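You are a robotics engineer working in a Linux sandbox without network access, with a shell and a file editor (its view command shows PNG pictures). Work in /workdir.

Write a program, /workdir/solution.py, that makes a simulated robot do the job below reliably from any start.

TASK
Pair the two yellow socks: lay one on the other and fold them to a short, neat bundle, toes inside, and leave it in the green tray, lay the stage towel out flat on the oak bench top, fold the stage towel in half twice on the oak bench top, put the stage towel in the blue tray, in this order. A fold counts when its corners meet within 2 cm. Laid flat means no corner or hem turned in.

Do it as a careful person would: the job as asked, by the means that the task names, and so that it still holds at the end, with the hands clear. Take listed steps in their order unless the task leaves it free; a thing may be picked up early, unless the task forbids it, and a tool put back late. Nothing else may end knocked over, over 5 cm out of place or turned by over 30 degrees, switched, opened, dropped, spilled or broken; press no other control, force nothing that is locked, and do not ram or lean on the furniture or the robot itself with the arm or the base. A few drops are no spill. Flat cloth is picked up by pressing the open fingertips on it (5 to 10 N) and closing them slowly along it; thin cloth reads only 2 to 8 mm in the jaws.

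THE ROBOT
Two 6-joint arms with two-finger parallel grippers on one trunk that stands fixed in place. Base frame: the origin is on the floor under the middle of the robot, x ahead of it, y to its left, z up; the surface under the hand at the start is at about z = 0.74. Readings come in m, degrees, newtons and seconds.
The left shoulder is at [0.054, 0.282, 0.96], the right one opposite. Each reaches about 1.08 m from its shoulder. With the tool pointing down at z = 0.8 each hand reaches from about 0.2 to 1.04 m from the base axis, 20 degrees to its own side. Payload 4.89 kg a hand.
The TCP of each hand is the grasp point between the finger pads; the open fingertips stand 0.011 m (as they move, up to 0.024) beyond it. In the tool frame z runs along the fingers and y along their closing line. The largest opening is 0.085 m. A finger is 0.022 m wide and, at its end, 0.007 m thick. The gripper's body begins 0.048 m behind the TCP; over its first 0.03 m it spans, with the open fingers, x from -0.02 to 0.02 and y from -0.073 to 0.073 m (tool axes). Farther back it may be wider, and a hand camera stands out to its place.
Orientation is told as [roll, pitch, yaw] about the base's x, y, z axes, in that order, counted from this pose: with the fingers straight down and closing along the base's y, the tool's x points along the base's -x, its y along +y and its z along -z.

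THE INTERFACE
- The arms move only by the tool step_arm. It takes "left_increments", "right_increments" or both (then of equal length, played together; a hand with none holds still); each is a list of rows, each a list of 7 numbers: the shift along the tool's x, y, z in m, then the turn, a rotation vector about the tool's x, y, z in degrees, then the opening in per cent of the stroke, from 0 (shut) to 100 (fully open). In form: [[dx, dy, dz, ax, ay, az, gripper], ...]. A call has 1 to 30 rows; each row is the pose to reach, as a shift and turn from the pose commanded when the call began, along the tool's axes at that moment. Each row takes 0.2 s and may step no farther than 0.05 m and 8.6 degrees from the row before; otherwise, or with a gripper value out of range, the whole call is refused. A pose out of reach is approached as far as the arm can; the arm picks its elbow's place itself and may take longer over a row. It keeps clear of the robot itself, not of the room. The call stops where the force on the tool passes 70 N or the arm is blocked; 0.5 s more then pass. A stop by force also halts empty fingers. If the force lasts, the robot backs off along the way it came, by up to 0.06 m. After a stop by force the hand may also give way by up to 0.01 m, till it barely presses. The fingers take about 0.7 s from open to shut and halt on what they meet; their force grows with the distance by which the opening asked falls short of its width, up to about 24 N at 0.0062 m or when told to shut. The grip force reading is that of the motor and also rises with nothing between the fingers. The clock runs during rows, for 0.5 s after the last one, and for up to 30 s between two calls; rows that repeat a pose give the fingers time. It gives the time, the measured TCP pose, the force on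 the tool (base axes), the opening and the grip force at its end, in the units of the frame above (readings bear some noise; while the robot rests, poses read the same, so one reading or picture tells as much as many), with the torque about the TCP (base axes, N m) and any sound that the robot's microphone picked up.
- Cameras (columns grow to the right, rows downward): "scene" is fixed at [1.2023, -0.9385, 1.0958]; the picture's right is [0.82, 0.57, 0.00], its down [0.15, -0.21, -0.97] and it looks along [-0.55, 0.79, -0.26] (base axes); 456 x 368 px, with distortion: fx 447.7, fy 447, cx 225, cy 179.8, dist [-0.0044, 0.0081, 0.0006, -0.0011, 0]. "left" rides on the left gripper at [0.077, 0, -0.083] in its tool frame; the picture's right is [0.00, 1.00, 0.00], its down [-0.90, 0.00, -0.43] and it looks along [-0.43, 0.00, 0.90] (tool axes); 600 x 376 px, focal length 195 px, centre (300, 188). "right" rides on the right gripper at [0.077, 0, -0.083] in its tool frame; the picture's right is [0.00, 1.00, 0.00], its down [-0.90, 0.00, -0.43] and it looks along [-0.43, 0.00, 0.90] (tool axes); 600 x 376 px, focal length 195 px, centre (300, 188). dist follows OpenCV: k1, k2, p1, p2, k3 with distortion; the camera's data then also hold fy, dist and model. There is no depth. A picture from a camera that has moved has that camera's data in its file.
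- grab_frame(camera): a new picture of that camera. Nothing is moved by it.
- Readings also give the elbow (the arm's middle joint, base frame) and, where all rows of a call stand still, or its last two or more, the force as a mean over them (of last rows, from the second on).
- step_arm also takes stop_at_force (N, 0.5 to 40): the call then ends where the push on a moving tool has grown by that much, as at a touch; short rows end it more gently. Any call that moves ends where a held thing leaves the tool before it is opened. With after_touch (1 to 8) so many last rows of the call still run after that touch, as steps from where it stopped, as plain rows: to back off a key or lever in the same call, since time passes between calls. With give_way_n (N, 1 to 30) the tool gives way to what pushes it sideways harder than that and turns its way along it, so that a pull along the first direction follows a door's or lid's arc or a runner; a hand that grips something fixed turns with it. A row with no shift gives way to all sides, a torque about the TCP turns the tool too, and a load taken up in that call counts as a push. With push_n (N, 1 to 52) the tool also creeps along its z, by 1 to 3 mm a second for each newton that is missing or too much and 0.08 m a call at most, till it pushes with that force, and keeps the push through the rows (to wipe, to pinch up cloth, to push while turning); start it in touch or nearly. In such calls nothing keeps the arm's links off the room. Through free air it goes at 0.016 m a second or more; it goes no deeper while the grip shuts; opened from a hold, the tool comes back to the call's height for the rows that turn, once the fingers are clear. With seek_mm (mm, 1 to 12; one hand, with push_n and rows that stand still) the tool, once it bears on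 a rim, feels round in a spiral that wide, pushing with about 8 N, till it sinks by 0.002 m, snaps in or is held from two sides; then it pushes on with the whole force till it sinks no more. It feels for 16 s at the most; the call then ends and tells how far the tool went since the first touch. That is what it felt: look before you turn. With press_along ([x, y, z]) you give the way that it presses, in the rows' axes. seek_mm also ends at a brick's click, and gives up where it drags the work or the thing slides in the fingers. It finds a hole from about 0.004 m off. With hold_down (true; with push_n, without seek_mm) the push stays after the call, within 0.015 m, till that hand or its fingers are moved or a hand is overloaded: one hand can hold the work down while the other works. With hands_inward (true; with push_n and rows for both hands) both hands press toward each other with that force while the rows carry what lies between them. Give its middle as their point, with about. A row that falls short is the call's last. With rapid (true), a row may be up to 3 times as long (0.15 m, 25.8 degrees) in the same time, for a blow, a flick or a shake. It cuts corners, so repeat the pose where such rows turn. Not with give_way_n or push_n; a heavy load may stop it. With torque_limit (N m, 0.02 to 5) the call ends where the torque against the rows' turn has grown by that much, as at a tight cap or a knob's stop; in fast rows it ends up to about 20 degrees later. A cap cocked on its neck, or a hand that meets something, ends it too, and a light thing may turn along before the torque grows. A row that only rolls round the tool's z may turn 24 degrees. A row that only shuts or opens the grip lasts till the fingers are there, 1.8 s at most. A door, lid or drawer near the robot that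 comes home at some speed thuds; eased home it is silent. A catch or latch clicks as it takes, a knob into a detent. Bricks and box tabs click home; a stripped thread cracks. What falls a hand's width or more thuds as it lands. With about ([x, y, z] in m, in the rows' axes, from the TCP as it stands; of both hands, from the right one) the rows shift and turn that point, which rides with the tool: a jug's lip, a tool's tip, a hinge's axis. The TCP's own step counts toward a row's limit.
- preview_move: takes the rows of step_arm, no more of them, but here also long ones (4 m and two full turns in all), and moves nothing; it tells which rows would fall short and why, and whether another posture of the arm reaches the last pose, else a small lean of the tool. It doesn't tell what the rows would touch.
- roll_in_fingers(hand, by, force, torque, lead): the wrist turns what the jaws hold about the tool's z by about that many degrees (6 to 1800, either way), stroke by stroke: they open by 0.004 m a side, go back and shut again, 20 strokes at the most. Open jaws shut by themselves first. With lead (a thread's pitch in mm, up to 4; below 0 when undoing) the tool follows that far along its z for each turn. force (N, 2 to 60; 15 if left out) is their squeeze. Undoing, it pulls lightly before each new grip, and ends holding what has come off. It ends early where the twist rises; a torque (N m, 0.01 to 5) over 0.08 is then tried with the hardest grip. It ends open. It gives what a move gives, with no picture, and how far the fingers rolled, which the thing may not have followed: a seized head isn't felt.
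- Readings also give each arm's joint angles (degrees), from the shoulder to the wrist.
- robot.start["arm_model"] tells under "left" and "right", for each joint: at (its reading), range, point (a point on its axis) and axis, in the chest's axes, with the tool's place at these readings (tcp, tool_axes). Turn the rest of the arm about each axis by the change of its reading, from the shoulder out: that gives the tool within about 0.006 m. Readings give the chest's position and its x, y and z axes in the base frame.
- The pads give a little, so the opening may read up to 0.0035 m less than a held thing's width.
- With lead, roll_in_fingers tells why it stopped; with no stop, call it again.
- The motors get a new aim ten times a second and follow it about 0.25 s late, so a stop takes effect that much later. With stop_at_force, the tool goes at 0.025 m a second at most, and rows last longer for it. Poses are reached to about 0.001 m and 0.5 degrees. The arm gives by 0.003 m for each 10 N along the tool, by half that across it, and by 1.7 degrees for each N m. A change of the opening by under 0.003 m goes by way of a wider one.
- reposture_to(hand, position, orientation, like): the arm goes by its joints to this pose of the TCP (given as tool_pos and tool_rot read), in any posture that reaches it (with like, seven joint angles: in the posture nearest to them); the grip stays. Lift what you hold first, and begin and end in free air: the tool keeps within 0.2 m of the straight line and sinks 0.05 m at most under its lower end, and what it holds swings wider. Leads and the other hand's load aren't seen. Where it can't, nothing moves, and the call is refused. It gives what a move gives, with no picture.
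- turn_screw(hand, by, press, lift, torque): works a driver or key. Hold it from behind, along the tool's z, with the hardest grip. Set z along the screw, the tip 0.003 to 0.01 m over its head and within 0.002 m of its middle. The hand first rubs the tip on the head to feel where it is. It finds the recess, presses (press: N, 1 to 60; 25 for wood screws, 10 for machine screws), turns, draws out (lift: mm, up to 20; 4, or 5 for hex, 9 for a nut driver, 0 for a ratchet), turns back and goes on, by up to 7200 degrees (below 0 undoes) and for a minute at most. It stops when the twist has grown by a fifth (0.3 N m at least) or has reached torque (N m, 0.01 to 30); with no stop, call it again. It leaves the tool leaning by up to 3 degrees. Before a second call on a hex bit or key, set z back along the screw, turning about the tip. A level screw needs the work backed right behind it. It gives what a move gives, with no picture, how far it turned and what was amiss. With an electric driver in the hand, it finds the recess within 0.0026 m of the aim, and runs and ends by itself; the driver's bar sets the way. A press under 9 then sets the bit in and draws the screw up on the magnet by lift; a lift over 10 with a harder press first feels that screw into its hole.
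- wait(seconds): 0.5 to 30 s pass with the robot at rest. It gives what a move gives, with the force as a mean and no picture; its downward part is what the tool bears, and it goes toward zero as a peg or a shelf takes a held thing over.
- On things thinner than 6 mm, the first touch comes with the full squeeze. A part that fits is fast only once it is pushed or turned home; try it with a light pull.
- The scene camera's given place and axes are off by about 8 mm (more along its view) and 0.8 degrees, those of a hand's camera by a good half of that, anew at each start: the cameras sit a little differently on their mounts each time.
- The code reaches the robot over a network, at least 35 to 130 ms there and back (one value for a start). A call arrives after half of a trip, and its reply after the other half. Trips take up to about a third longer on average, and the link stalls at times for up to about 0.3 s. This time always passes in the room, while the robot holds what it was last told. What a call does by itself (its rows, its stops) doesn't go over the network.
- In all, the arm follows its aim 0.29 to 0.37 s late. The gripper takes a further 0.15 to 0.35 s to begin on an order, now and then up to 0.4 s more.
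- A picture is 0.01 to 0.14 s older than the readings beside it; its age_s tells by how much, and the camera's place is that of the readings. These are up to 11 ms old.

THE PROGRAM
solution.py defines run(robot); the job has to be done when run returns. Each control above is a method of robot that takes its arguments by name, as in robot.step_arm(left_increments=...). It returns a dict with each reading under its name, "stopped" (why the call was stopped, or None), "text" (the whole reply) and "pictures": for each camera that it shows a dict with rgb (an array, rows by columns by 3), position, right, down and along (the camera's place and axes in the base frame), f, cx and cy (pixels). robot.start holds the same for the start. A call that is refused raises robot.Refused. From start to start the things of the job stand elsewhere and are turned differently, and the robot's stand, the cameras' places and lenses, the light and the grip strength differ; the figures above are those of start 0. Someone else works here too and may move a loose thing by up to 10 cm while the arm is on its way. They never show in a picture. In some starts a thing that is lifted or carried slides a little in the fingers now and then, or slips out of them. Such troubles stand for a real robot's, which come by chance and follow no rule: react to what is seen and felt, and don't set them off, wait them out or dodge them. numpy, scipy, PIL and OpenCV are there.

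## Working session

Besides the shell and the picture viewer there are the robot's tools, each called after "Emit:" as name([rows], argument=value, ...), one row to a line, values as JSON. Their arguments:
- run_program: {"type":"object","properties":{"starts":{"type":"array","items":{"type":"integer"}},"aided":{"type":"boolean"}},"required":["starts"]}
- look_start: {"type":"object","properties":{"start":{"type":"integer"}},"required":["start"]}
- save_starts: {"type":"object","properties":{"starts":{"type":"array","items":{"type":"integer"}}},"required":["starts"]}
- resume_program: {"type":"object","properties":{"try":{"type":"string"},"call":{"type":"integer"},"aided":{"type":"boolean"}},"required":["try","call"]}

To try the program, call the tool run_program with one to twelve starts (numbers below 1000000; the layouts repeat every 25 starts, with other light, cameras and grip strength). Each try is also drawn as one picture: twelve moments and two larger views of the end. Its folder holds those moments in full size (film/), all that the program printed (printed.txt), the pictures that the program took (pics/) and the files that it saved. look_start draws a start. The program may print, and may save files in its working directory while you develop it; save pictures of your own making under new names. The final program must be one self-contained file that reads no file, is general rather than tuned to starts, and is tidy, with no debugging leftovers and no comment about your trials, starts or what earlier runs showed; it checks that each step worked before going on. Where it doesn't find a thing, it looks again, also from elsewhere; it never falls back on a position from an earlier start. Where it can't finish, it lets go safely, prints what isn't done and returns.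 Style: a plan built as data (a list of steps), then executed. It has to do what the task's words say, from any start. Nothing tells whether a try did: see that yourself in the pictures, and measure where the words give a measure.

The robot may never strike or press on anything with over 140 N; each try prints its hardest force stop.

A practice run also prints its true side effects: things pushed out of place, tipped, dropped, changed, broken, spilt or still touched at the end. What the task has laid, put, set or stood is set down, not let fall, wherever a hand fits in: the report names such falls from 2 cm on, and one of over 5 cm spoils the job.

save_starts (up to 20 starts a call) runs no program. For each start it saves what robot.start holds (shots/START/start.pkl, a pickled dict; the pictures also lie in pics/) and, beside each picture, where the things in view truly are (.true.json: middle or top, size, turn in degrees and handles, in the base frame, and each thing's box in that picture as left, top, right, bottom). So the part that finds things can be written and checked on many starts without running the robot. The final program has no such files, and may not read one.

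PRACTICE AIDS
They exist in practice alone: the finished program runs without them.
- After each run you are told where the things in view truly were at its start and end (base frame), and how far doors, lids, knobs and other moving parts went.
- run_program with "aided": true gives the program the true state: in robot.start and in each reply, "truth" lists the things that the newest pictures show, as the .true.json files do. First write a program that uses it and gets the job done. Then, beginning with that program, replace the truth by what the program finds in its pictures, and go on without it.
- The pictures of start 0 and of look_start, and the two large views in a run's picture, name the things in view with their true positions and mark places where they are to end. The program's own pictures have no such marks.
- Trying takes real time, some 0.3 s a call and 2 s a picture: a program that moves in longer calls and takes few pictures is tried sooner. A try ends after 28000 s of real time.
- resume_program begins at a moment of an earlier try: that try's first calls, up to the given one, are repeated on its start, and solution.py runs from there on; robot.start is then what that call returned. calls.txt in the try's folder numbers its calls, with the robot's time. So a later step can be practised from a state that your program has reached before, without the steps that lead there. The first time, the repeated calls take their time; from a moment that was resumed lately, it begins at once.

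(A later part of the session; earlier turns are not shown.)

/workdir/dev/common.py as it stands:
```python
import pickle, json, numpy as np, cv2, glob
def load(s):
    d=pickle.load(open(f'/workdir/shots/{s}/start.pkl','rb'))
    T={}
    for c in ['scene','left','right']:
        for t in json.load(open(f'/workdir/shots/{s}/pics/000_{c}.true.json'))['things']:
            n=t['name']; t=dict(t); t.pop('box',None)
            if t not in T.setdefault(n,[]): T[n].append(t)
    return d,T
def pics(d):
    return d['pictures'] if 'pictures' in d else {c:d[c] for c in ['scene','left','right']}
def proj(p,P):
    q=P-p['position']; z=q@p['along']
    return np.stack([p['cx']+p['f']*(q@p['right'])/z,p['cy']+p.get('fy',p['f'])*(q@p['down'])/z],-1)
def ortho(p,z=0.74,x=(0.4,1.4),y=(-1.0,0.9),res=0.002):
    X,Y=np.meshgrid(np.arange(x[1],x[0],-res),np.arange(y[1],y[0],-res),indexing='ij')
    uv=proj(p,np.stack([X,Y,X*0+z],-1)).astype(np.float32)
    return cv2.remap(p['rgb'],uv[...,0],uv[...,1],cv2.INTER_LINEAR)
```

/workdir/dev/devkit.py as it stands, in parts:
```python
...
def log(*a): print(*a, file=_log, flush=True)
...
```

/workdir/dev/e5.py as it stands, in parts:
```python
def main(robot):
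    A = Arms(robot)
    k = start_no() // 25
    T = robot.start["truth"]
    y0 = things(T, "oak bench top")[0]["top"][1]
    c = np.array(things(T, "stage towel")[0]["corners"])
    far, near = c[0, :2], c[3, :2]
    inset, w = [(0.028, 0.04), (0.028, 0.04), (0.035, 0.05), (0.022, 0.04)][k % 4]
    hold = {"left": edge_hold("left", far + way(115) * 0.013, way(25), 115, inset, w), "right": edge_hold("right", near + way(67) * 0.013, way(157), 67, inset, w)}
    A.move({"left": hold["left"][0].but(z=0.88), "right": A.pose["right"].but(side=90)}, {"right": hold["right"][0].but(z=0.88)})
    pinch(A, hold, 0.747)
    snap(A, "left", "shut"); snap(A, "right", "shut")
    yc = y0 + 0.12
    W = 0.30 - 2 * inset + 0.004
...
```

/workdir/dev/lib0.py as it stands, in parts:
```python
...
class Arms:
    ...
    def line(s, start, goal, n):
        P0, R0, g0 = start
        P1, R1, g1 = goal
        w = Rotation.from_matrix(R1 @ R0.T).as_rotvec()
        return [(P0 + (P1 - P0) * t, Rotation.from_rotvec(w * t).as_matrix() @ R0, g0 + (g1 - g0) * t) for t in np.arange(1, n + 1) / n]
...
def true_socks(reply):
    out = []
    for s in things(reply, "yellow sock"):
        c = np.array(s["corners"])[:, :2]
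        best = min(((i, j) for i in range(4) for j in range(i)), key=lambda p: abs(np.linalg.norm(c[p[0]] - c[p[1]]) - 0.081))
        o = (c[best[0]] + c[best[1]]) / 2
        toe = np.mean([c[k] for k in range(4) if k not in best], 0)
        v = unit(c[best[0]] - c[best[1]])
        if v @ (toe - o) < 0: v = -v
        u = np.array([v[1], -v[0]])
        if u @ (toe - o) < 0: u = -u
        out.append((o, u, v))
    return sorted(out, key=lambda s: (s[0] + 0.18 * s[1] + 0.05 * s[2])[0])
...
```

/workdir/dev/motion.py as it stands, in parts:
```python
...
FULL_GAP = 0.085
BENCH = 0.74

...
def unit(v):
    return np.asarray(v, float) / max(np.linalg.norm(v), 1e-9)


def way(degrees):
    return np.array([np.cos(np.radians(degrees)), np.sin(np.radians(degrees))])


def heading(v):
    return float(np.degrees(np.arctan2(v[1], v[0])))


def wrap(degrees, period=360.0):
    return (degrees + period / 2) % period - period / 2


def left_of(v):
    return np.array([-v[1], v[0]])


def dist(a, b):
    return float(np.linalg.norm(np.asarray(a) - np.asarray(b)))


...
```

View /workdir/view/a.png

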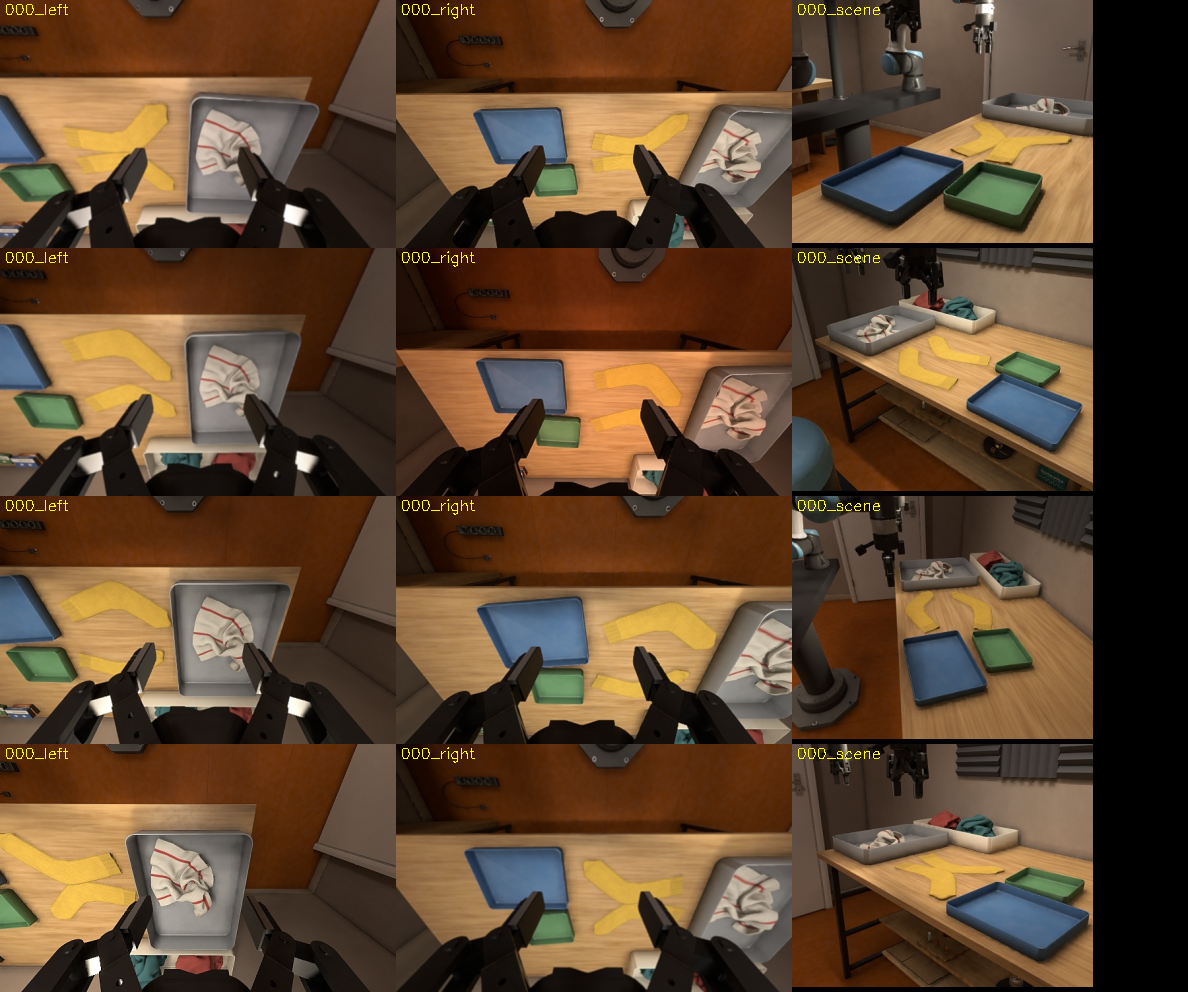

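```bash
cd /workdir/dev; python3 - <<'E'
from common import *
from scipy.spatial.transform import Rotation
ims=[]
for s in range(8):
    d,T=load(s)
    for h in ['left','right']:
        p=pics(d)[h]
        R=Rotation.from_euler("xyz", d[h+"_tool_rot"], degrees=True).as_matrix()@np.diag([-1.,1,-1])
        if s<5: print(s,h,np.round(R.T@(p['position']-d[h+'_tool_pos']),4),np.round(R.T@p['along'],3),np.round(R.T@p['right'],3),p['f'],p['cx'],p['cy'],p['rgb'].shape,[k for k in p if k not in('rgb','position','along','right','down','f','cx','cy')])
        ims.append(cv2.resize(p['rgb'][190:290,170:430,::-1],None,fx=1.2,fy=1.2,interpolation=cv2.INTER_CUBIC))
cv2.imwrite('../view/a.png',np.vstack([np.hstack(ims[i:i+4]) for i in range(0,16,4)]))
E
```

```text
0 left [ 0.0769  0.0003 -0.0828] [-0.429 -0.     0.904] [-0.001  1.    -0.   ] 195.0 300.0 188.0 (376, 600, 3) ['age_s']
0 right [ 0.0776  0.0003 -0.0828] [-0.428  0.     0.904] [-0.001  1.    -0.   ] 195.0 300.0 188.0 (376, 600, 3) ['age_s']
1 left [ 0.0769  0.0002 -0.0824] [-0.428 -0.     0.904] [-0.002  1.    -0.   ] 195.0 300.0 188.0 (376, 600, 3) ['age_s']
1 right [ 0.0777  0.0005 -0.0825] [-0.428 -0.     0.904] [-0.002  1.    -0.   ] 195.0 300.0 188.0 (376, 600, 3) ['age_s']
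2 left [ 0.0767  0.     -0.0828] [-0.432 -0.001  0.902] [-0.003  1.     0.   ] 195.0 300.0 188.0 (376, 600, 3) ['age_s']
2 right [ 0.0764  0.0006 -0.0829] [-0.432 -0.001  0.902] [-0.003  1.    -0.   ] 195.0 300.0 188.0 (376, 600, 3) ['age_s']
3 left [ 0.0766  0.0004 -0.083 ] [-0.431 -0.001  0.902] [-0.001  1.     0.   ] 195.0 300.0 188.0 (376, 600, 3) ['age_s']
3 right [ 0.0772  0.0008 -0.0827] [-0.432 -0.001  0.902] [-0.001  1.     0.   ] 195.0 300.0 188.0 (376, 600, 3) ['age_s']
4 left [ 0.0763  0.0001 -0.0827] [-0.43   0.     0.903] [ 0.  1. -0.] 195.0 300.0 188.0 (376, 600, 3) ['age_s']
4 right [ 0.0763  0.0007 -0.0827] [-0.43  -0.     0.903] [-0.001  1.    -0.   ] 195.0 300.0 188.0 (376, 600, 3) ['age_s']
```

View /workdir/view/a.png

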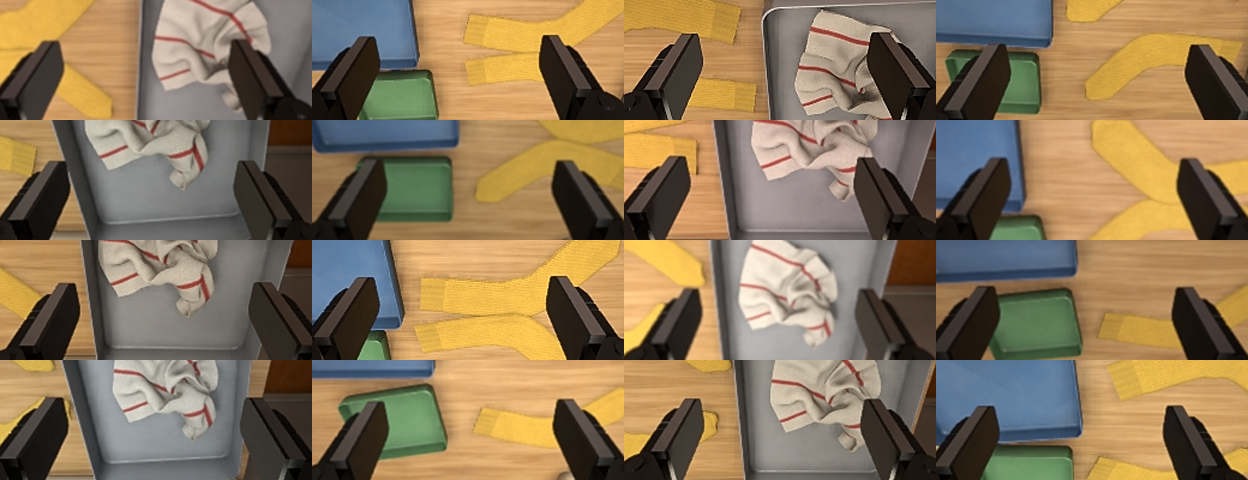

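```bash
cd /workdir/dev; cat > cal.py <<'E'
from common import *
from scipy.spatial.transform import Rotation
from scipy.ndimage import map_coordinates
CAM=np.array([0.077,0,-0.083]); AX=np.array([[0,1,0],[-0.903,0,-0.43],[-0.43,0,0.903]])
def pr(P,d=0):
    q=(np.array(P)-CAM-d)@AX.T; return np.stack([300+195*q[...,0]/q[...,2],188+195*q[...,1]/q[...,2]],-1)
def tips(p):
    L=np.log(p['rgb'].max(2).astype(np.float32)+20); out=[]
    for s in(-1,1):
        poly=pr([[-0.008,s*.0425,.011],[.011,s*.0425,.011],[.011,s*.0495,.011],[.011,s*.0495,-0.004]])
        pts=[];nrm=[]
        for a,b in zip(poly,poly[1:]):
            n=np.array([b[1]-a[1],a[0]-b[0]])/np.linalg.norm(b-a)*s
            for t in np.linspace(.1,.9,8): pts.append(a+(b-a)*t); nrm.append(n)
        pts=np.array(pts);nrm=np.array(nrm)
        g=np.arange(-22,22.1,.25); S=np.stack(np.meshgrid(g,g),-1).reshape(-1,1,2)
        G=p['rgb'].max(2).astype(np.float32)
        f=lambda o:map_coordinates(G,(pts+S+nrm*o).transpose(2,0,1)[::-1],order=1)
        c=np.clip((f(1.5)-f(-1.5))/(f(4)+10),-.1,1)
        sc=np.sqrt(np.clip(c,0,1)).mean(1)-(f(-4)/(f(4)+10)).mean(1)*0.3
        i=sc.argmax(); out.append((poly[1]+S[i,0],sc[i]))
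    return out
if __name__=='__main__':
    from scipy.optimize import least_squares
    D=[];ims=[]
    for s in range(25):
        d,T=load(s)
        for h in ['left','right']:
            p=pics(d)[h]; t=tips(p)
            uv=np.array([x[0] for x in t])
            r=least_squares(lambda e:(pr([[.011,-.0425,.011],[.011,.0425,.011]],e)-uv).ravel(),np.zeros(3))
            D.append([*r.x*1000,np.abs(r.fun).max(),min(x[1] for x in t)])
            if s<10:
                im=cv2.resize(p['rgb'][195:265,195:405,::-1],None,fx=1.5,fy=1.5,interpolation=cv2.INTER_CUBIC)
                for u in uv: cv2.drawMarker(im,tuple(np.round((u-[195,195]+.5)*1.5-.5).astype(int)),(0,255,0),0,5)
                ims.append(im)
    D=np.array(D); np.set_printoptions(suppress=True,precision=2,linewidth=150)
    print(D.T); g=D[:,3]<2; print(D[g].mean(0),D[g].std(0),g.sum())
    cv2.imwrite('../view/a.png',np.vstack([np.hstack(ims[i:i+4]) for i in range(0,20,4)]))
E
python3 cal.py
```

```text
[[  1.1    1.35  -2.4    1.68   1.44  -0.66  -0.18  -0.22   1.18  -1.92  10.82   0.8   -3.76   1.36   4.07   3.92   4.98   1.37  -3.83  -0.28  -4.84
    0.36   0.24  -0.25   2.34  -1.14   4.69  -1.29  -0.36  -4.31   1.89   7.35   0.15  -2.83   1.64   2.59   0.41   0.1   -0.04   1.68  -1.14  -0.21
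    0.08   1.4    3.48   0.22   0.86   0.93  -3.39   9.4 ]
 [  5.35   4.83  -2.04  -3.35   2.49  -0.07   4.25  -0.65  -3.29   3.01   1.19   3.21   1.11  -1.1   -0.92   5.81  -2.3    3.96   3.46  -5.13   0.19
   -5.08  -0.07   1.38   5.59   5.4   -3.66   2.61  -0.27  -0.27   1.    -0.55   1.28   1.52   0.21  -4.95   1.13  -2.16   0.79  -1.17   2.9   -5.29
    0.34   3.53   1.98  -4.99   7.43  -1.26   1.11   0.15]
 [ -0.56  -4.25  -1.57   5.74  -0.18   0.32  -1.38  -0.32   2.25   0.77  -6.31   5.32   3.93  -0.43  -5.8    0.35  -0.48  -3.1    6.39  -5.03  14.25
  -11.54  -0.97   6.38  -7.59  11.12  10.63   2.93   9.7    6.72   2.59  -6.44   2.59  10.14   4.32   0.81   3.53  -7.69   1.04  -0.5   11.12  -3.4
    6.73  -3.54   0.58  -1.19  -3.8   -1.96   4.11   0.95]
 [  0.5    0.5    0.5    4.     0.38   2.12   0.88   0.12   0.5    0.5    0.13   0.5    0.     1.     0.5    0.38   0.     0.38   0.5    0.25   5.
    0.63   0.13   0.88   0.5    5.     0.12   0.13   2.5    5.13   0.13   0.25   0.38   3.5    5.63   0.     0.75   0.38   0.5    0.38   0.     0.13
    0.25   1.     0.     0.13   0.     0.13   0.25   0.5 ]
 [  0.53   0.56   0.57   0.35   0.43   0.44   0.56   0.52   0.36   0.54   0.39   0.5    0.38   0.51   0.55   0.52   0.49   0.57   0.53   0.49   0.29
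    0.4    0.58   0.49   0.5    0.37   0.36   0.51   0.4    0.39   0.47   0.32   0.49   0.42   0.34   0.44   0.54   0.47   0.52   0.56   0.51   0.45
    0.43   0.53   0.57   0.53   0.57   0.44   0.54   0.52]]
[ 1.23  0.6  -0.12  0.36  0.49] [2.98 3.25 4.72 0.27 0.06] 42
```

View /workdir/view/a.png

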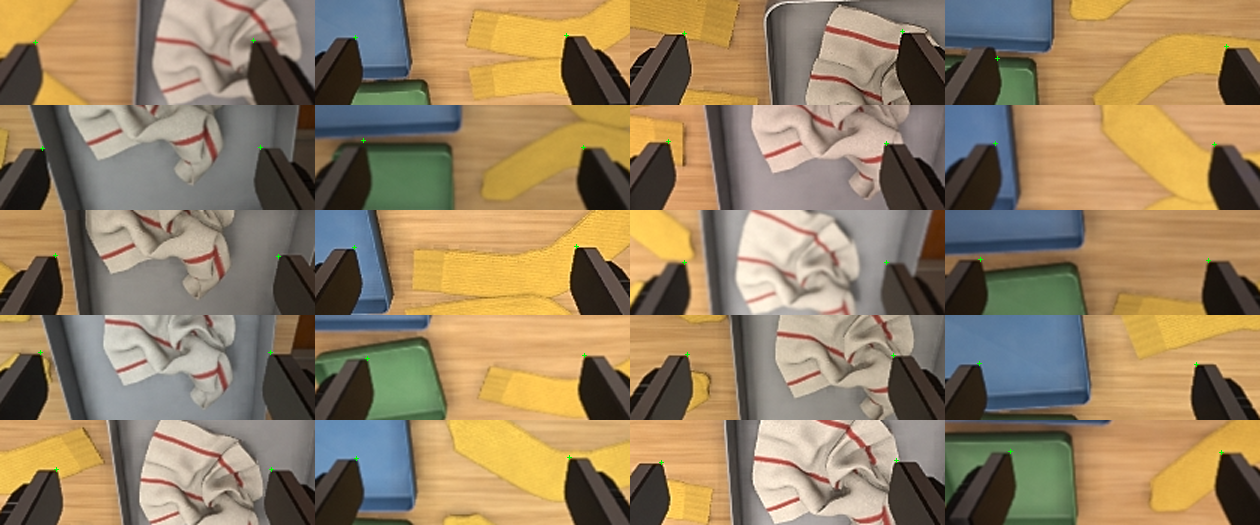

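```bash
cd /workdir/dev; cat > c1.py <<'E'
from common import *
import sys
W,H=1200,800
img=np.full((H,W,3),255,np.uint8)
def put(a,b,c):
    for x,y in zip(a,b): cv2.circle(img,(int(W*0.6+x*260),int(H*0.5-y*260)),1,c,-1)
rng=np.random.default_rng(0)
def samp(p,P):
    uv=proj(p,np.array(P)); ok=(uv[:,0]>2)&(uv[:,0]<597)&(uv[:,1]>2)&(uv[:,1]<205); uv=uv[ok].round().astype(int)
    c=cv2.GaussianBlur(p['rgb'].astype(np.float32),(0,0),0.8)[uv[:,1],uv[:,0]]; return np.log(c+8)
def box(t,key,sx,sy,z,n=60):
    a=np.radians(t['yaw']); u=np.array([np.cos(a),np.sin(a)]); v=np.array([-u[1],u[0]])
    return [[*(np.array(t[key][:2])+u*rng.uniform(*sx)+v*rng.uniform(*sy)),z] for _ in range(n)]
for s in range(25):
    d,T=load(s)
    for h in ['left','right']:
        p=pics(d)[h]; y0=T['oak bench top'][0]['top'][1]
        B=samp(p,[[rng.uniform(.565,.6),y0+rng.uniform(-.1,.3),.74] for _ in range(100)]); ref=np.median(B,0)
        if h=='right': print(s,np.exp(ref).round(),end=';')
        def show(L,c):
            L=L-ref; put(L[:,0]-L[:,1],L[:,1]-L[:,2],c)
        show(B,(40,100,160))
        show(samp(p,box(T['blue tray inside'][0],'top',(-.14,.14),(-.11,.11),.76)),(255,0,0))
        show(samp(p,box(T['green tray inside'][0],'top',(-.09,.09),(-.07,.07),.76)),(0,160,0))
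        if 'grey basket' in T:
            show(samp(p,box(T['grey basket'][0],'centre',(-.15,.15),(.16,.21),.745)),(120,120,120))
        c=np.array(T['stage towel'][0]['centre']); show(samp(p,[c+[*rng.uniform(-.07,.07,2),0] for _ in range(80)]),(200,0,200))
        for k in T['yellow sock']:
            c=np.array(k['corners']); 
            for a,b in((0,1),(1,2),(2,3),(3,0)):
                if 0.075<np.linalg.norm(c[a]-c[b])<0.09:
                    m=(c[a]+c[b])/2; dr=np.array(k['centre'])-m; show(samp(p,[m+dr*rng.uniform(.1,.9) for _ in range(30)]),(0,200,230))
for t in np.arange(-2.5,2,.5):
    cv2.line(img,(int(W*.6+t*260),0),(int(W*.6+t*260),H),(200,200,200)); cv2.line(img,(0,int(H*.5-t*260)),(W,int(H*.5-t*260)),(200,200,200))
cv2.drawMarker(img,(int(W*.6),H//2),(0,0,0),0,30)
cv2.imwrite('../view/a.png',img[100:750,250:1200])
E
python3 c1.py
```

```text
0 [214. 164. 111.];1 [189. 146.  98.];2 [173. 138.  97.];3 [210. 163. 119.];4 [214. 166. 112.];5 [168. 130.  90.];6 [210. 165. 115.];7 [196. 155. 104.];8 [204. 166. 115.];9 [201. 154. 108.];10 [161. 126.  87.];11 [230. 154.  97.];12 [220. 171. 117.];13 [181. 143.  97.];14 [185. 146.  98.];15 [180. 140.  96.];16 [170. 136.  96.];17 [187. 148. 100.];18 [211. 164. 115.];19 [238. 191. 132.];20 [227. 176. 120.];21 [201. 157. 110.];22 [190. 150. 102.];23 [223. 174. 123.];24 [171. 138.  94.];
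```

View /workdir/view/a.png

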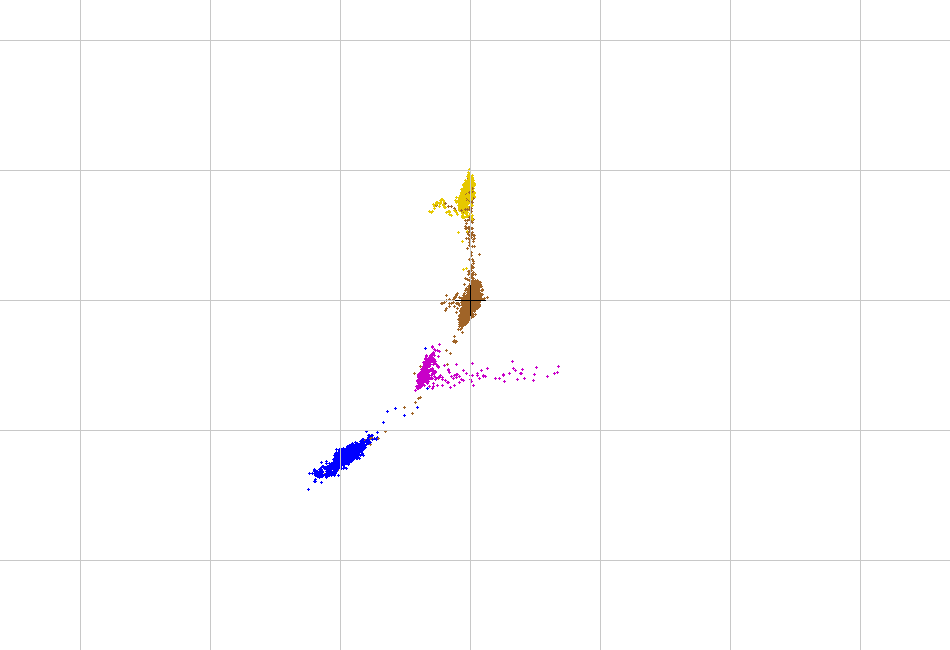

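```bash
cd /workdir/dev; python3 - <<'E'
exec(open('c1.py').read().split('for s in range(25)')[0].replace('<205','<300'))
import collections
C=collections.defaultdict(list)
for s in range(25):
    d,T=load(s)
    for h in ['left','right']:
        p=pics(d)[h]; y0=T['oak bench top'][0]['top'][1]
        B=samp(p,[[rng.uniform(.565,.6),y0+rng.uniform(-.1,.3),.74] for _ in range(100)]); ref=np.median(B,0)
        def show(L,c):
            L=L-ref; L=L[L.max(1)>-1.0]
            if len(L)>20: C[c].append(np.median(np.c_[L[:,0]-L[:,1],L[:,1]-L[:,2],L[:,1]],0))
        show(samp(p,box(T['blue tray inside'][0],'top',(-.14,.14),(-.11,.11),.76)),'blue')
        show(samp(p,box(T['green tray inside'][0],'top',(-.09,.09),(-.07,.07),.76)),'green')
        if 'grey basket' in T and h=='left':
            show(samp(p,box(T['grey basket'][0],'centre',(-.15,.15),(.16,.21),.745)),'basket far')
            show(samp(p,box(T['grey basket'][0],'centre',(-.15,-.1),(-.21,.1),.745)),'basket left')
        c=np.array(T['stage towel'][0]['centre']); show(samp(p,[c+[*rng.uniform(-.07,.07,2),0] for _ in range(80)]),'towel'+h)
        show(samp(p,[[rng.uniform(.45,.52),y0+rng.uniform(-.1,.3),.74] for _ in range(100)])+[0,0,0]+1,'floor(+1)')
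        show(samp(p,[[rng.uniform(1.1,1.25),y0+rng.uniform(-.05,.15),.74] for _ in range(100)]),'bench far')
for k,v in C.items(): print(k,len(v),np.percentile(v,[0,10,50,90,100],axis=0).T.round(2).tolist())
E
```

```text
green 45 [[-0.57, -0.56, -0.54, -0.51, -0.43], [-0.08, -0.06, -0.04, -0.02, -0.0], [-0.46, -0.14, -0.02, 0.06, 0.1]]
basket far 19 [[-0.25, -0.24, -0.23, -0.22, -0.15], [-0.41, -0.4, -0.39, -0.37, -0.36], [-0.17, -0.16, -0.05, 0.03, 0.11]]
basket left 21 [[-0.24, -0.23, -0.22, -0.21, -0.14], [-0.39, -0.39, -0.38, -0.37, -0.36], [-0.42, -0.34, -0.23, -0.1, -0.04]]
towelleft 25 [[-0.2, -0.19, -0.18, -0.17, -0.13], [-0.33, -0.32, -0.31, -0.29, -0.28], [-0.05, -0.03, 0.08, 0.15, 0.24]]
floor(+1) 49 [[0.38, 0.39, 0.41, 0.42, 0.48], [0.51, 0.56, 0.61, 0.66, 0.7], [-0.5, -0.18, -0.05, 0.02, 0.08]]
blue 31 [[-0.54, -0.53, -0.48, -0.45, -0.43], [-0.67, -0.65, -0.6, -0.57, -0.57], [-0.59, -0.34, -0.28, -0.19, -0.11]]
towelright 23 [[-0.18, -0.17, -0.17, -0.16, -0.16], [-0.29, -0.27, -0.26, -0.25, -0.24], [-0.07, -0.06, 0.01, 0.07, 0.09]]
bench far 15 [[-0.17, -0.03, -0.0, 0.02, 0.02], [-0.29, -0.05, 0.05, 0.05, 0.07], [-0.74, -0.06, 0.03, 0.09, 0.15]]
```

```bash
cd /workdir/dev; cat > t1.py <<'E'
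from common import *
acc=0;n=0;accl=0
res=0.001
U,V=np.meshgrid(np.arange(-0.03,0.37,res),np.arange(-0.08,0.22,res))
for s in range(25):
    d,T=load(s); y0=T['oak bench top'][0]['top'][1]
    for k in T['yellow sock']:
        c=np.array(k['corners'])[:,:2]; ctr=np.array(k['centre'][:2])
        L=[(np.linalg.norm(c[a]-c[b]),a,b) for a in range(4) for b in range(a)]
        L=[l for l in L if 0.078<l[0]<0.085]
        if len(L)!=1: continue
        _,a,b=L[0]; o=(c[a]+c[b])/2; v=(c[a]-c[b])/np.linalg.norm(c[a]-c[b])
        if v@(ctr-o)<0: v=-v
        u=np.array([-v[1],v[0]]); u*=np.sign(u@(ctr-o))
        toe=np.delete(c,[a,b],0); tl=np.c_[(toe-o)@u,(toe-o)@v]
        print(s,np.round(L[0][0],3),tl.round(3).tolist(),round(np.degrees(np.arctan2(u[1],u[0]))),np.cross(u,v).round(),o.round(2))
        for h in['left','right']:
            p=pics(d)[h]
            P=np.dstack([o[0]+U*u[0]+V*v[0],o[1]+U*u[1]+V*v[1],U*0+.744]); uv=proj(p,P).astype(np.float32)
            im=np.log(cv2.remap(p['rgb'],uv[...,0],uv[...,1],cv2.INTER_LINEAR).astype(np.float32)+8)
            ok=(uv[...,1]<205)&(uv[...,0]>0)&(uv[...,0]<599)&(uv[...,1]>0)
            if ok.mean()<0.9: continue
            acc=acc+np.exp(im)*ok[...,None]; n=n+ok
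im=(acc/np.maximum(n,1)[...,None]).clip(0,255).astype(np.uint8)[...,::-1]
im=cv2.resize(im,None,fx=2.5,fy=2.5)
for x in np.arange(0,.37,.02):
    for y in np.arange(-.06,.22,.02): cv2.drawMarker(im,(int((x+.03)*2500),int((y+.08)*2500)),(255,0,0) if round(x*100)%10 and round(y*100)%10 else (0,0,255),0,5)
print(n.max()); cv2.imwrite('../view/a.png',im)
E
python3 t1.py 2>/dev/null
```

```text
0 0.082 [[0.337, 0.124], [0.316, 0.181]] 79 1.0 [ 0.74 -0.18]
0 0.082 [[0.315, 0.182], [0.338, 0.124]] 98 -1.0 [ 0.87 -0.18]
1 0.081 [[0.337, 0.124], [0.316, 0.182]] -97 1.0 [0.87 0.13]
1 0.08 [[0.337, 0.123], [0.316, 0.18]] -106 1.0 [0.68 0.11]
2 0.081 [[0.337, 0.125], [0.315, 0.182]] -76 -1.0 [0.73 0.09]
2 0.082 [[0.337, 0.124], [0.315, 0.181]] -109 1.0 [0.9  0.04]
3 0.081 [[0.337, 0.124], [0.316, 0.182]] -97 1.0 [0.87 0.15]
3 0.081 [[0.333, 0.127], [0.311, 0.184]] -78 -1.0 [0.74 0.18]
4 0.082 [[0.337, 0.124], [0.316, 0.182]] 83 1.0 [ 0.75 -0.24]
4 0.081 [[0.316, 0.181], [0.337, 0.125]] 100 -1.0 [ 0.88 -0.26]
5 0.081 [[0.317, 0.18], [0.338, 0.122]] 102 -1.0 [ 0.67 -0.22]
5 0.081 [[0.337, 0.126], [0.315, 0.183]] 79 1.0 [ 0.95 -0.28]
6 0.081 [[0.314, 0.184], [0.336, 0.126]] 104 -1.0 [ 0.68 -0.27]
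6 0.081 [[0.338, 0.12], [0.319, 0.178]] 74 1.0 [ 0.93 -0.26]
7 0.081 [[0.314, 0.184], [0.336, 0.127]] 112 -1.0 [ 0.7  -0.33]
7 0.081 [[0.336, 0.126], [0.314, 0.182]] 68 1.0 [ 0.92 -0.37]
8 0.081 [[0.337, 0.125], [0.315, 0.182]] -68 -1.0 [0.71 0.24]
8 0.081 [[0.336, 0.127], [0.314, 0.184]] -74 -1.0 [0.94 0.22]
9 0.081 [[0.336, 0.128], [0.313, 0.185]] -98 1.0 [0.66 0.07]
9 0.081 [[0.337, 0.125], [0.314, 0.183]] -102 1.0 [0.88 0.08]
10 0.081 [[0.314, 0.185], [0.335, 0.127]] 102 -1.0 [ 0.88 -0.25]
10 0.081 [[0.336, 0.125], [0.315, 0.182]] 72 1.0 [ 0.72 -0.23]
11 0.081 [[0.315, 0.183], [0.336, 0.126]] 110 -1.0 [ 0.91 -0.26]
11 0.08 [[0.315, 0.18], [0.338, 0.123]] 101 -1.0 [ 0.67 -0.25]
12 0.081 [[0.337, 0.124], [0.315, 0.182]] 79 1.0 [ 0.74 -0.24]
12 0.081 [[0.315, 0.182], [0.337, 0.125]] 99 -1.0 [ 0.87 -0.25]
13 0.081 [[0.337, 0.125], [0.316, 0.182]] -104 1.0 [0.89 0.24]
13 0.081 [[0.336, 0.125], [0.314, 0.183]] -76 -1.0 [0.73 0.2 ]
14 0.081 [[0.338, 0.124], [0.316, 0.181]] -106 1.0 [0.68 0.13]
14 0.082 [[0.337, 0.125], [0.315, 0.182]] -82 -1.0 [0.96 0.13]
15 0.081 [[0.338, 0.121], [0.317, 0.179]] 80 1.0 [ 0.74 -0.35]
15 0.081 [[0.337, 0.123], [0.315, 0.18]] 75 1.0 [ 0.94 -0.36]
16 0.081 [[0.316, 0.182], [0.338, 0.125]] 104 -1.0 [ 0.68 -0.38]
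16 0.081 [[0.314, 0.181], [0.337, 0.125]] 101 -1.0 [ 0.88 -0.34]
17 0.082 [[0.337, 0.124], [0.315, 0.182]] -68 -1.0 [0.71 0.09]
17 0.081 [[0.335, 0.121], [0.317, 0.179]] -84 -1.0 [0.97 0.12]
18 0.08 [[0.315, 0.184], [0.337, 0.126]] 104 -1.0 [ 0.89 -0.25]
18 0.081 [[0.337, 0.122], [0.317, 0.178]] 76 1.0 [ 0.73 -0.25]
19 0.081 [[0.337, 0.125], [0.314, 0.183]] 80 1.0 [ 0.96 -0.17]
19 0.08 [[0.314, 0.183], [0.337, 0.127]] 109 -1.0 [ 0.69 -0.23]
20 0.081 [[0.337, 0.124], [0.315, 0.182]] -101 1.0 [0.88 0.11]
20 0.081 [[0.335, 0.126], [0.317, 0.179]] -79 -1.0 [0.74 0.14]
21 0.081 [[0.336, 0.129], [0.313, 0.186]] -68 -1.0 [0.71 0.13]
21 0.082 [[0.338, 0.124], [0.317, 0.179]] -73 -1.0 [0.93 0.14]
22 0.081 [[0.337, 0.127], [0.314, 0.184]] -101 1.0 [0.67 0.11]
22 0.081 [[0.336, 0.128], [0.316, 0.181]] -83 -1.0 [0.96 0.11]
23 0.081 [[0.313, 0.186], [0.335, 0.129]] 101 -1.0 [ 0.88 -0.28]
23 0.081 [[0.314, 0.183], [0.336, 0.127]] 104 -1.0 [ 0.68 -0.32]
24 0.081 [[0.337, 0.124], [0.316, 0.182]] -83 -1.0 [0.75 0.16]
24 0.081 [[0.337, 0.125], [0.315, 0.182]] -74 -1.0 [0.94 0.18]
3
```

View /workdir/view/a.png

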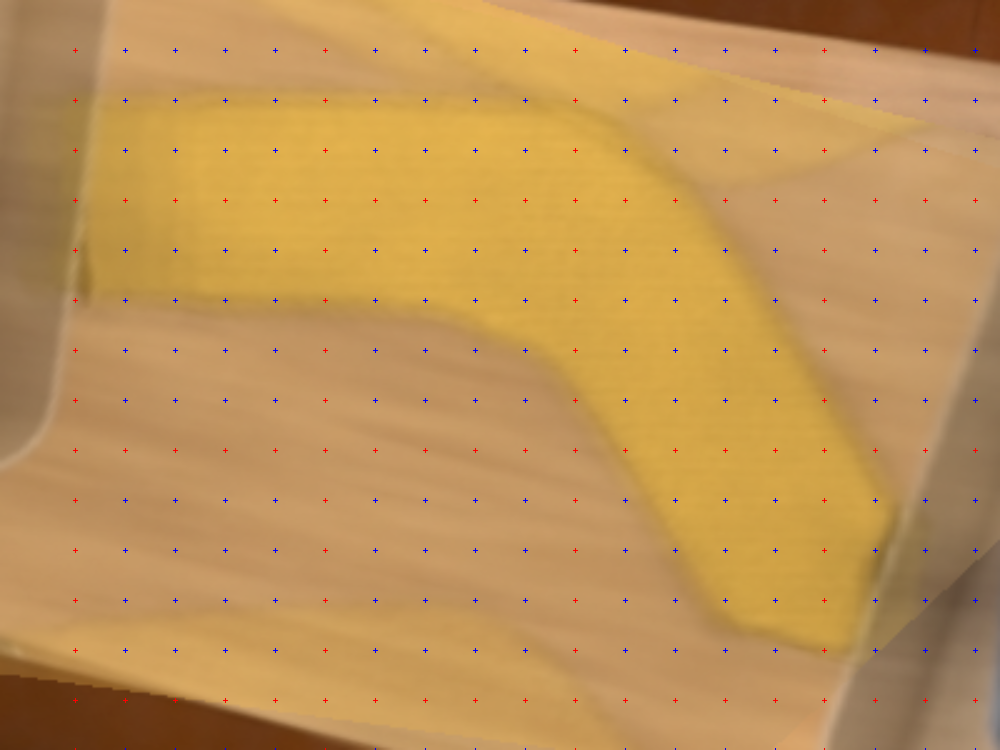

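```bash
cd /workdir/dev; cat > vision.py <<'E'

# ---------------------------------------------------------------- seeing

CAMERA_PLACE = np.array([0.077, 0.0, -0.083])
CAMERA_AXES = np.array([[0, 1, 0], [-0.903, 0, -0.43], [-0.43, 0, 0.903]])
OAK = np.log([208.0, 165.0, 117.0])


def disc(radius):
    return cv2.getStructuringElement(cv2.MORPH_ELLIPSE, (2 * radius + 1, 2 * radius + 1))


def parts_of(mask):
    """The connected parts of a mask, the largest first."""
    count, labels, stats, _ = cv2.connectedComponentsWithStats(mask.astype(np.uint8), connectivity=4)
    return [labels == i + 1 for i in np.argsort(-stats[1:, cv2.CC_STAT_AREA])[:8]]


class Camera:
    """A hand camera, with what has been learnt of its mount and of its colours."""

    def __init__(self):
        self.shift, self.oak = np.zeros(3), OAK

    def learn_colours(self, picture):
        """Takes the commonest oak-like colour on the bench's plane as the one that all others are told from."""
        for spread in (0.22, 0.12, 0.07):
            top = TopView(picture, self, (BENCH_X, (-1.0, 1.0)), BENCH, 0.008)
            like = top.seen & (np.hypot(top.red, top.yellow) < spread) & (np.abs(top.light) < 0.6)
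            if like.sum() > 200:
                self.oak = np.median(top.logs[like], axis=0)

    def learn_mount(self, picture):
        """Finds the camera's offset from where the open fingertips appear; tells whether both were plain to see."""
        def pixels(points, shift=0.0):
            seen = (np.array(points) - CAMERA_PLACE - shift) @ CAMERA_AXES.T
            return np.array([picture["cx"], picture["cy"]]) + picture["f"] * seen[:, :2] / seen[:, 2:]

        bright = picture["rgb"].max(axis=2).astype(np.float32)
        steps = np.arange(-22, 22.1, 0.25)
        shifts = np.stack(np.meshgrid(steps, steps), -1).reshape(-1, 1, 2)
        corners, found = [], []
        for s in (-1, 1):
            pad = [[-0.008, s * 0.0425, 0.011], [0.011, s * 0.0425, 0.011],
                   [0.011, s * 0.0495, 0.011], [0.011, s * 0.0495, -0.004]]
            line = pixels(pad)
            spots = np.concatenate([np.linspace(a, b, 10)[1:-1] for a, b in zip(line, line[1:])])
            out = np.repeat([-s * left_of(unit(b - a)) for a, b in zip(line, line[1:])], 8, axis=0)
            deep, inside, outside, clear = (
                map_coordinates(bright, (spots + shifts + out * d).transpose(2, 0, 1)[::-1], order=1)
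                for d in (-4, -1.5, 1.5, 4))
            score = (np.sqrt(np.clip((outside - inside) / (clear + 10), 0, 1)) - 0.3 * deep / (clear + 10)).mean(axis=1)
            if score.max() < 0.4:
                return False
            corners.append(pad[1])
            found.append(line[1] + shifts[score.argmax(), 0])
        fit = least_squares(lambda shift: (pixels(corners, shift) - found).ravel(), np.zeros(3))
        if np.abs(fit.fun).max() > 1.5 or np.abs(fit.x).max() > 0.016:
            return False
        self.shift = fit.x
        return True

    def frame(self, picture):
        axes = np.array([picture["right"], picture["down"], picture["along"]])
        return np.array(picture["position"]) + axes.T @ CAMERA_AXES @ self.shift, axes

    def project(self, picture, points):
        place, axes = self.frame(picture)
        seen = (points - place) @ axes.T
        depth = np.maximum(seen[..., 2:], 1e-3)
        return np.array([picture["cx"], picture["cy"]]) + picture["f"] * seen[..., :2] / depth


class TopView:
    """A picture laid out on a level plane, with its colours counted from that of the oak."""

    def __init__(self, picture, camera, window, z, cell=0.002):
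        self.origin, self.cell = np.array([window[0][0], window[1][0]]), cell
        self.grid = np.stack(np.meshgrid(*(np.arange(a, b, cell) for a, b in window), indexing="ij"), -1)
        spots = camera.project(picture, np.dstack([self.grid, np.full(self.grid.shape[:2], z)])).astype(np.float32)
        column, row = spots[..., 0], spots[..., 1]
        height, width = picture["rgb"].shape[:2]
        fingers = np.abs(column - picture["cx"]) < 30 + 1000 * picture.get("gap", FULL_GAP) + 1.25 * (row - 200)
        self.seen = (column >= 0) & (column <= width - 1) & (row >= 0) & (row <= height - 1) & ~(fingers & (row > 204))
        smooth = cv2.GaussianBlur(picture["rgb"].astype(np.float32), (0, 0), 0.7)
        self.logs = np.log(cv2.remap(smooth, column, row, cv2.INTER_LINEAR) + 8)
        r, g, b = np.moveaxis(self.logs - camera.oak, -1, 0)
        self.red, self.yellow, self.light = r - g, g - b, g

    def tidy(self, mask, close=0.003, clear=0.003):
        mask = cv2.morphologyEx((mask & self.seen).astype(np.uint8), cv2.MORPH_CLOSE, disc(round(close / self.cell)))
        return cv2.morphologyEx(mask, cv2.MORPH_OPEN, disc(round(clear / self.cell))) > 0

    def coloured(self, name):
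        red, yellow, light = self.red, self.yellow, self.light
        return self.tidy({
            "oak": (np.abs(red) < 0.12) & (np.abs(yellow) < 0.17) & (light > -0.9),
            "sock": (yellow > 0.22) & (np.abs(red) < 0.2) & (light > -0.9),
            "blue": (red < -0.33) & (yellow < -0.42) & (light > -1.5),
            "green": (red < -0.3) & (yellow > -0.25) & (light > -1.7),
            "pale": (yellow < -0.15) & (yellow > -0.5) & (red > -0.33) & (light > -1.3),
        }[name])

    def area(self, mask):
        return mask.sum() * self.cell ** 2

    def outline(self, mask):
        lines, _ = cv2.findContours(mask.astype(np.uint8), cv2.RETR_EXTERNAL, cv2.CHAIN_APPROX_NONE)
        return self.origin + max(lines, key=len)[:, 0, ::-1] * self.cell

    def filled(self, polygon):
        mask = np.zeros(self.seen.shape, np.uint8)
        corners = np.round((np.asarray(polygon) - self.origin)[:, ::-1] / self.cell * 16).astype(np.int32)
        return cv2.fillPoly(mask, [corners], 1, shift=4) > 0

    def at(self, values, points):
        index = np.moveaxis((np.asarray(points) - self.origin) / self.cell, -1, 0)
        return map_coordinates(values.astype(np.float32), index, order=1, mode="nearest")


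class Box:
    """An open box on the bench. Its first axis points away from the robot, its second to the left."""

    def __init__(self, points, height):
        (x, y), (a, b), angle = cv2.minAreaRect(np.asarray(points, np.float32) * 1000)
        turn = wrap(angle, 90)
        self.centre, self.top = np.array([x, y]) / 1000, BENCH + height
        self.axes = np.array([way(turn), way(turn + 90)])
        self.half = np.array([a, b] if abs(wrap(angle - turn, 180)) < 45 else [b, a]) / 2000

    def point(self, ahead, left):
        return self.centre + (self.half * [ahead, left]) @ self.axes

    def outside(self, points):
        """How far points lie outside the walls; below zero within them."""
        return (np.abs((np.asarray(points)[..., :2] - self.centre) @ self.axes.T) - self.half).max(axis=-1)

    def clearance(self, points):
        return np.maximum(np.abs(self.outside(points) + 0.003) - 0.003, points[..., 2] - self.top).min()


def find_box(picture, camera, colour, height, least):
    """The box of that colour: what shows it both at the height of its rim and at that of its foot."""
    rim, foot = (TopView(picture, camera, ((BENCH_X[0], 1.2), (-1.0, 1.0)), BENCH + z, 0.003) for z in (height, 0.002))
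    mask = rim.tidy(rim.coloured(colour) & foot.coloured(colour), 0.009, 0.009)
    for part in parts_of(mask):
        if rim.area(part) > least:
            box = Box(rim.outline(part), height)
            if rim.area(part) > 0.85 * 4 * box.half.prod():
                return box
    return None
E
cat > head.py <<'E'
import numpy as np
import cv2
from scipy.ndimage import map_coordinates
from scipy.optimize import least_squares
E
sed -i 's/^BENCH = 0.74/BENCH = 0.74\nBENCH_X = (0.5, 1.3)/; /^import numpy as np$/d; /^import cv2$/d' motion.py
cat > t2.py <<'E'
from common import load,pics
exec(open('head.py').read()+open('motion.py').read()+open('vision.py').read())
for s in range(25):
    d,T=load(s); o=[]
    for h,col,name,ht,least in(('right','blue','blue tray',.035,.04),('left','pale','grey basket',.07,.1)):
        p=pics(d)[h]; c=Camera(); c.learn_colours(p); ok=c.learn_mount(p)
        b=find_box(p,c,col,ht,least)
        o.append((ok,np.exp(c.oak).round().tolist(),b and name in T and (np.round((b.centre-T[name][0]['centre'][:2])*1000).tolist(),np.round(b.half*2000).tolist(),round(wrap(heading(b.axes[0])-T[name][0]['yaw'],90),1))))
    print(s,*o)
E
python3 t2.py
```

```text
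0 (True, [180.0, 136.0, 89.0], None) (True, [208.0, 159.0, 108.0], None)
1 (False, [173.0, 130.0, 85.0], None) (True, [174.0, 130.0, 85.0], None)
2 (False, [153.0, 119.0, 80.0], ([-17.0, -1.0], [196.0, 283.0], -1.0)) (True, [186.0, 150.0, 101.0], None)
3 (True, [174.0, 133.0, 92.0], None) (True, [220.0, 162.0, 110.0], None)
4 (True, [203.0, 156.0, 102.0], None) (False, [192.0, 149.0, 96.0], None)
5 (True, [151.0, 114.0, 77.0], ([-17.0, -1.0], [203.0, 281.0], -0.8)) (False, [221.0, 174.0, 118.0], None)
6 (True, [191.0, 146.0, 99.0], ([-5.0, -3.0], [219.0, 279.0], 1.0)) (False, [187.0, 154.0, 107.0], None)
7 (True, [179.0, 139.0, 92.0], None) (True, [186.0, 144.0, 93.0], None)
8 (True, [195.0, 155.0, 104.0], None) (True, [202.0, 156.0, 104.0], None)
9 (True, [174.0, 130.0, 88.0], ([-1.0, 4.0], [224.0, 281.0], 0.3)) (True, [225.0, 173.0, 116.0], None)
10 (False, [152.0, 116.0, 76.0], ([-13.0, 7.0], [219.0, 274.0], -0.4)) (False, [193.0, 146.0, 90.0], None)
11 (True, [227.0, 152.0, 97.0], None) (True, [197.0, 152.0, 102.0], None)
12 (False, [198.0, 150.0, 99.0], ([-35.0, -2.0], [147.0, 282.0], 0.0)) (True, [227.0, 179.0, 121.0], None)
13 (True, [164.0, 126.0, 84.0], None) (False, [216.0, 167.0, 108.0], None)
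14 (False, [181.0, 139.0, 89.0], ([-4.0, 7.0], [221.0, 276.0], -0.4)) (False, [207.0, 163.0, 107.0], None)
15 (False, [158.0, 118.0, 78.0], None) (True, [164.0, 124.0, 79.0], None)
16 (False, [153.0, 119.0, 83.0], ([-5.0, -11.0], [225.0, 287.0], -0.2)) (True, [178.0, 142.0, 97.0], None)
17 (True, [162.0, 124.0, 81.0], None) (False, [164.0, 126.0, 82.0], None)
18 (True, [186.0, 142.0, 94.0], None) (True, [177.0, 135.0, 87.0], None)
19 (True, [217.0, 170.0, 113.0], None) (True, [206.0, 162.0, 106.0], None)
20 (True, [196.0, 149.0, 97.0], None) (True, [220.0, 165.0, 107.0], None)
21 (True, [171.0, 129.0, 88.0], ([-4.0, -0.0], [224.0, 284.0], -1.0)) (True, [153.0, 115.0, 74.0], None)
22 (True, [174.0, 136.0, 91.0], None) (True, [221.0, 167.0, 107.0], None)
23 (True, [207.0, 158.0, 108.0], None) (True, [262.0, 211.0, 142.0], None)
24 (True, [157.0, 125.0, 84.0], None) (True, [217.0, 168.0, 109.0], None)
```

```bash
cd /workdir/dev; cat > socksee.py <<'E'

# ---------------------------------------------------------------- socks

class Sock:
    """A sock lying flat. Its own axes start mid-cuff and run down the leg and toward the hollow side."""

    SHAPE = np.array([[0, -41], [190, -43], [220, -31], [245, -6], [337, 124], [336, 166], [315, 182], [262, 169],
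                      [192, 66], [170, 52], [140, 44], [0, 41]]) / 1000

    def __init__(self, origin, turn, mirror):
        self.origin, self.turn, self.mirror = np.array(origin, float), turn, mirror
        self.axes = np.array([way(turn), way(turn + 90 * mirror)])
        self.misfit = 0.0

    def point(self, own):
        return self.origin + np.asarray(own) @ self.axes

    def way(self, own_heading):
        return way(own_heading) @ self.axes

    def outline(self):
        return self.point(self.SHAPE)

    def reversed(self):
        """The same bend with cuff and toe exchanged."""
        return Sock(self.point((0.32, 0.176)), heading(self.way(235)), -self.mirror)


def signed_distance(top, mask):
    inside, outside = (cv2.distanceTransform(m.astype(np.uint8), cv2.DIST_L2, 5) for m in (mask, ~mask))
    return (outside - inside + np.where(mask, 0.5, -0.5)) * top.cell


def settle_sock(top, distance, sock):
    """Shifts and turns a sock's outline until it lies on the edge of the yellow."""
    shape = np.vstack([Sock.SHAPE, Sock.SHAPE[:1]])
    rim = np.concatenate([np.linspace(a, b, int(dist(a, b) / 0.005), endpoint=False) for a, b in zip(shape, shape[1:])])

    def misses(p):
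        points = Sock(p[:2], p[2] * 300, sock.mirror).point(rim)
        return top.at(distance, points) * (top.at(top.seen, points) > 0.99)

    fit = least_squares(misses, [*sock.origin, sock.turn / 300], loss="cauchy", f_scale=0.003, diff_step=1e-4)
    best = Sock(fit.x[:2], fit.x[2] * 300, sock.mirror)
    best.misfit = float(np.minimum(np.abs(fit.fun), 0.008).mean())
    return best


def find_socks(top, count):
    """The flat socks that fit the yellow best."""
    mask = top.coloured("sock")
    distance = signed_distance(top, mask)
    evidence, step, socks = np.where(top.seen, mask * 2.0 - 1, 0).astype(np.float32), 3, []
    size = int(0.23 / (top.cell * step))
    for _ in range(count):
        small = cv2.blur(evidence, (step, step))[::step, ::step]
        best = (0.0, None)
        for mirror in (1, -1):
            for turn in range(0, 360, 5):
                middle = Sock((0, 0), turn, mirror).point((0.175, 0.06))
                corners = Sock(-middle, turn, mirror).outline()[:, ::-1] / (top.cell * step) + size
                stencil = cv2.fillPoly(np.zeros((2 * size + 1,) * 2, np.float32), [np.int32(corners * 16)], 1.0, shift=4)
                score = cv2.filter2D(small, -1, stencil / stencil.sum(), borderType=cv2.BORDER_CONSTANT)
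                if score.max() > best[0]:
                    spot = top.origin + np.array(np.unravel_index(score.argmax(), score.shape)) * top.cell * step
                    best = (score.max(), Sock(spot - middle, turn, mirror))
        if best[0] < 0.55:
            break
        sock = min((settle_sock(top, distance, s) for s in (best[1], best[1].reversed())), key=lambda s: s.misfit)
        evidence[top.filled(sock.outline())] = -0.3
        socks.append(sock)
    return socks
E
cat > t3.py <<'E'
from common import load,pics
import time
exec(open('head.py').read()+open('motion.py').read()+open('vision.py').read()+open('socksee.py').read())
for s in range(0,25,2):
    d,T=load(s); y0=T['oak bench top'][0]['top'][1]
    for h in ['left','right']:
        p=pics(d)[h]; c=Camera(); c.learn_colours(p); ok=c.learn_mount(p); t=time.time()
        top=TopView(p,c,((.52,1.12),(y0-.2,y0+.45)),.743); o=[]
        for k in find_socks(top,2):
            P=k.point([[0,-.041],[0,.041],[.337,.124],[.315,.182]])
            e=min((np.array([min(np.array(q['corners'])[:,:2]-x,key=np.linalg.norm) for x in P]) for q in T['yellow sock']),key=np.linalg.norm)
            o.append((round(k.misfit*1000,1),(e.mean(0)*1000).round().tolist(),round(np.abs(e).max()*1000)))
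        print(s,h,ok,o,round(time.time()-t,1))
E
python3 t3.py
```

```text
0 left True [(1.4, [-2.0, 6.0], 7)] 0.6
0 right True [] 0.3
2 left True [(1.6, [3.0, 6.0], 7), (1.5, [5.0, 6.0], 10)] 0.6
2 right False [(1.6, [0.0, 5.0], 5)] 0.7
4 left False [(2.8, [-0.0, -6.0], 6)] 0.6
4 right True [] 0.3
6 left False [(1.8, [6.0, -3.0], 7)] 0.6
6 right True [(1.4, [7.0, 1.0], 9)] 0.7
8 left True [] 0.4
8 right True [] 0.3
10 left False [(2.9, [-0.0, 15.0], 41), (1.7, [4.0, 16.0], 45)] 0.6
10 right False [(2.1, [11.0, -3.0], 12)] 0.6
12 left True [] 0.3
12 right False [] 0.3
14 left False [(1.9, [-1.0, 8.0], 9)] 0.6
14 right False [(1.6, [5.0, -1.0], 5)] 0.6
16 left True [(1.0, [3.0, -9.0], 10)] 0.9
16 right False [(1.6, [4.0, -3.0], 7)] 0.6
18 left True [(2.6, [5.0, -8.0], 9)] 0.6
18 right True [] 0.3
20 left True [] 0.3
20 right True [] 0.3
22 left True [(1.2, [1.0, -0.0], 2)] 0.6
22 right True [(1.2, [2.0, -1.0], 33)] 0.6
24 left True [] 0.3
24 right True [] 0.3
```

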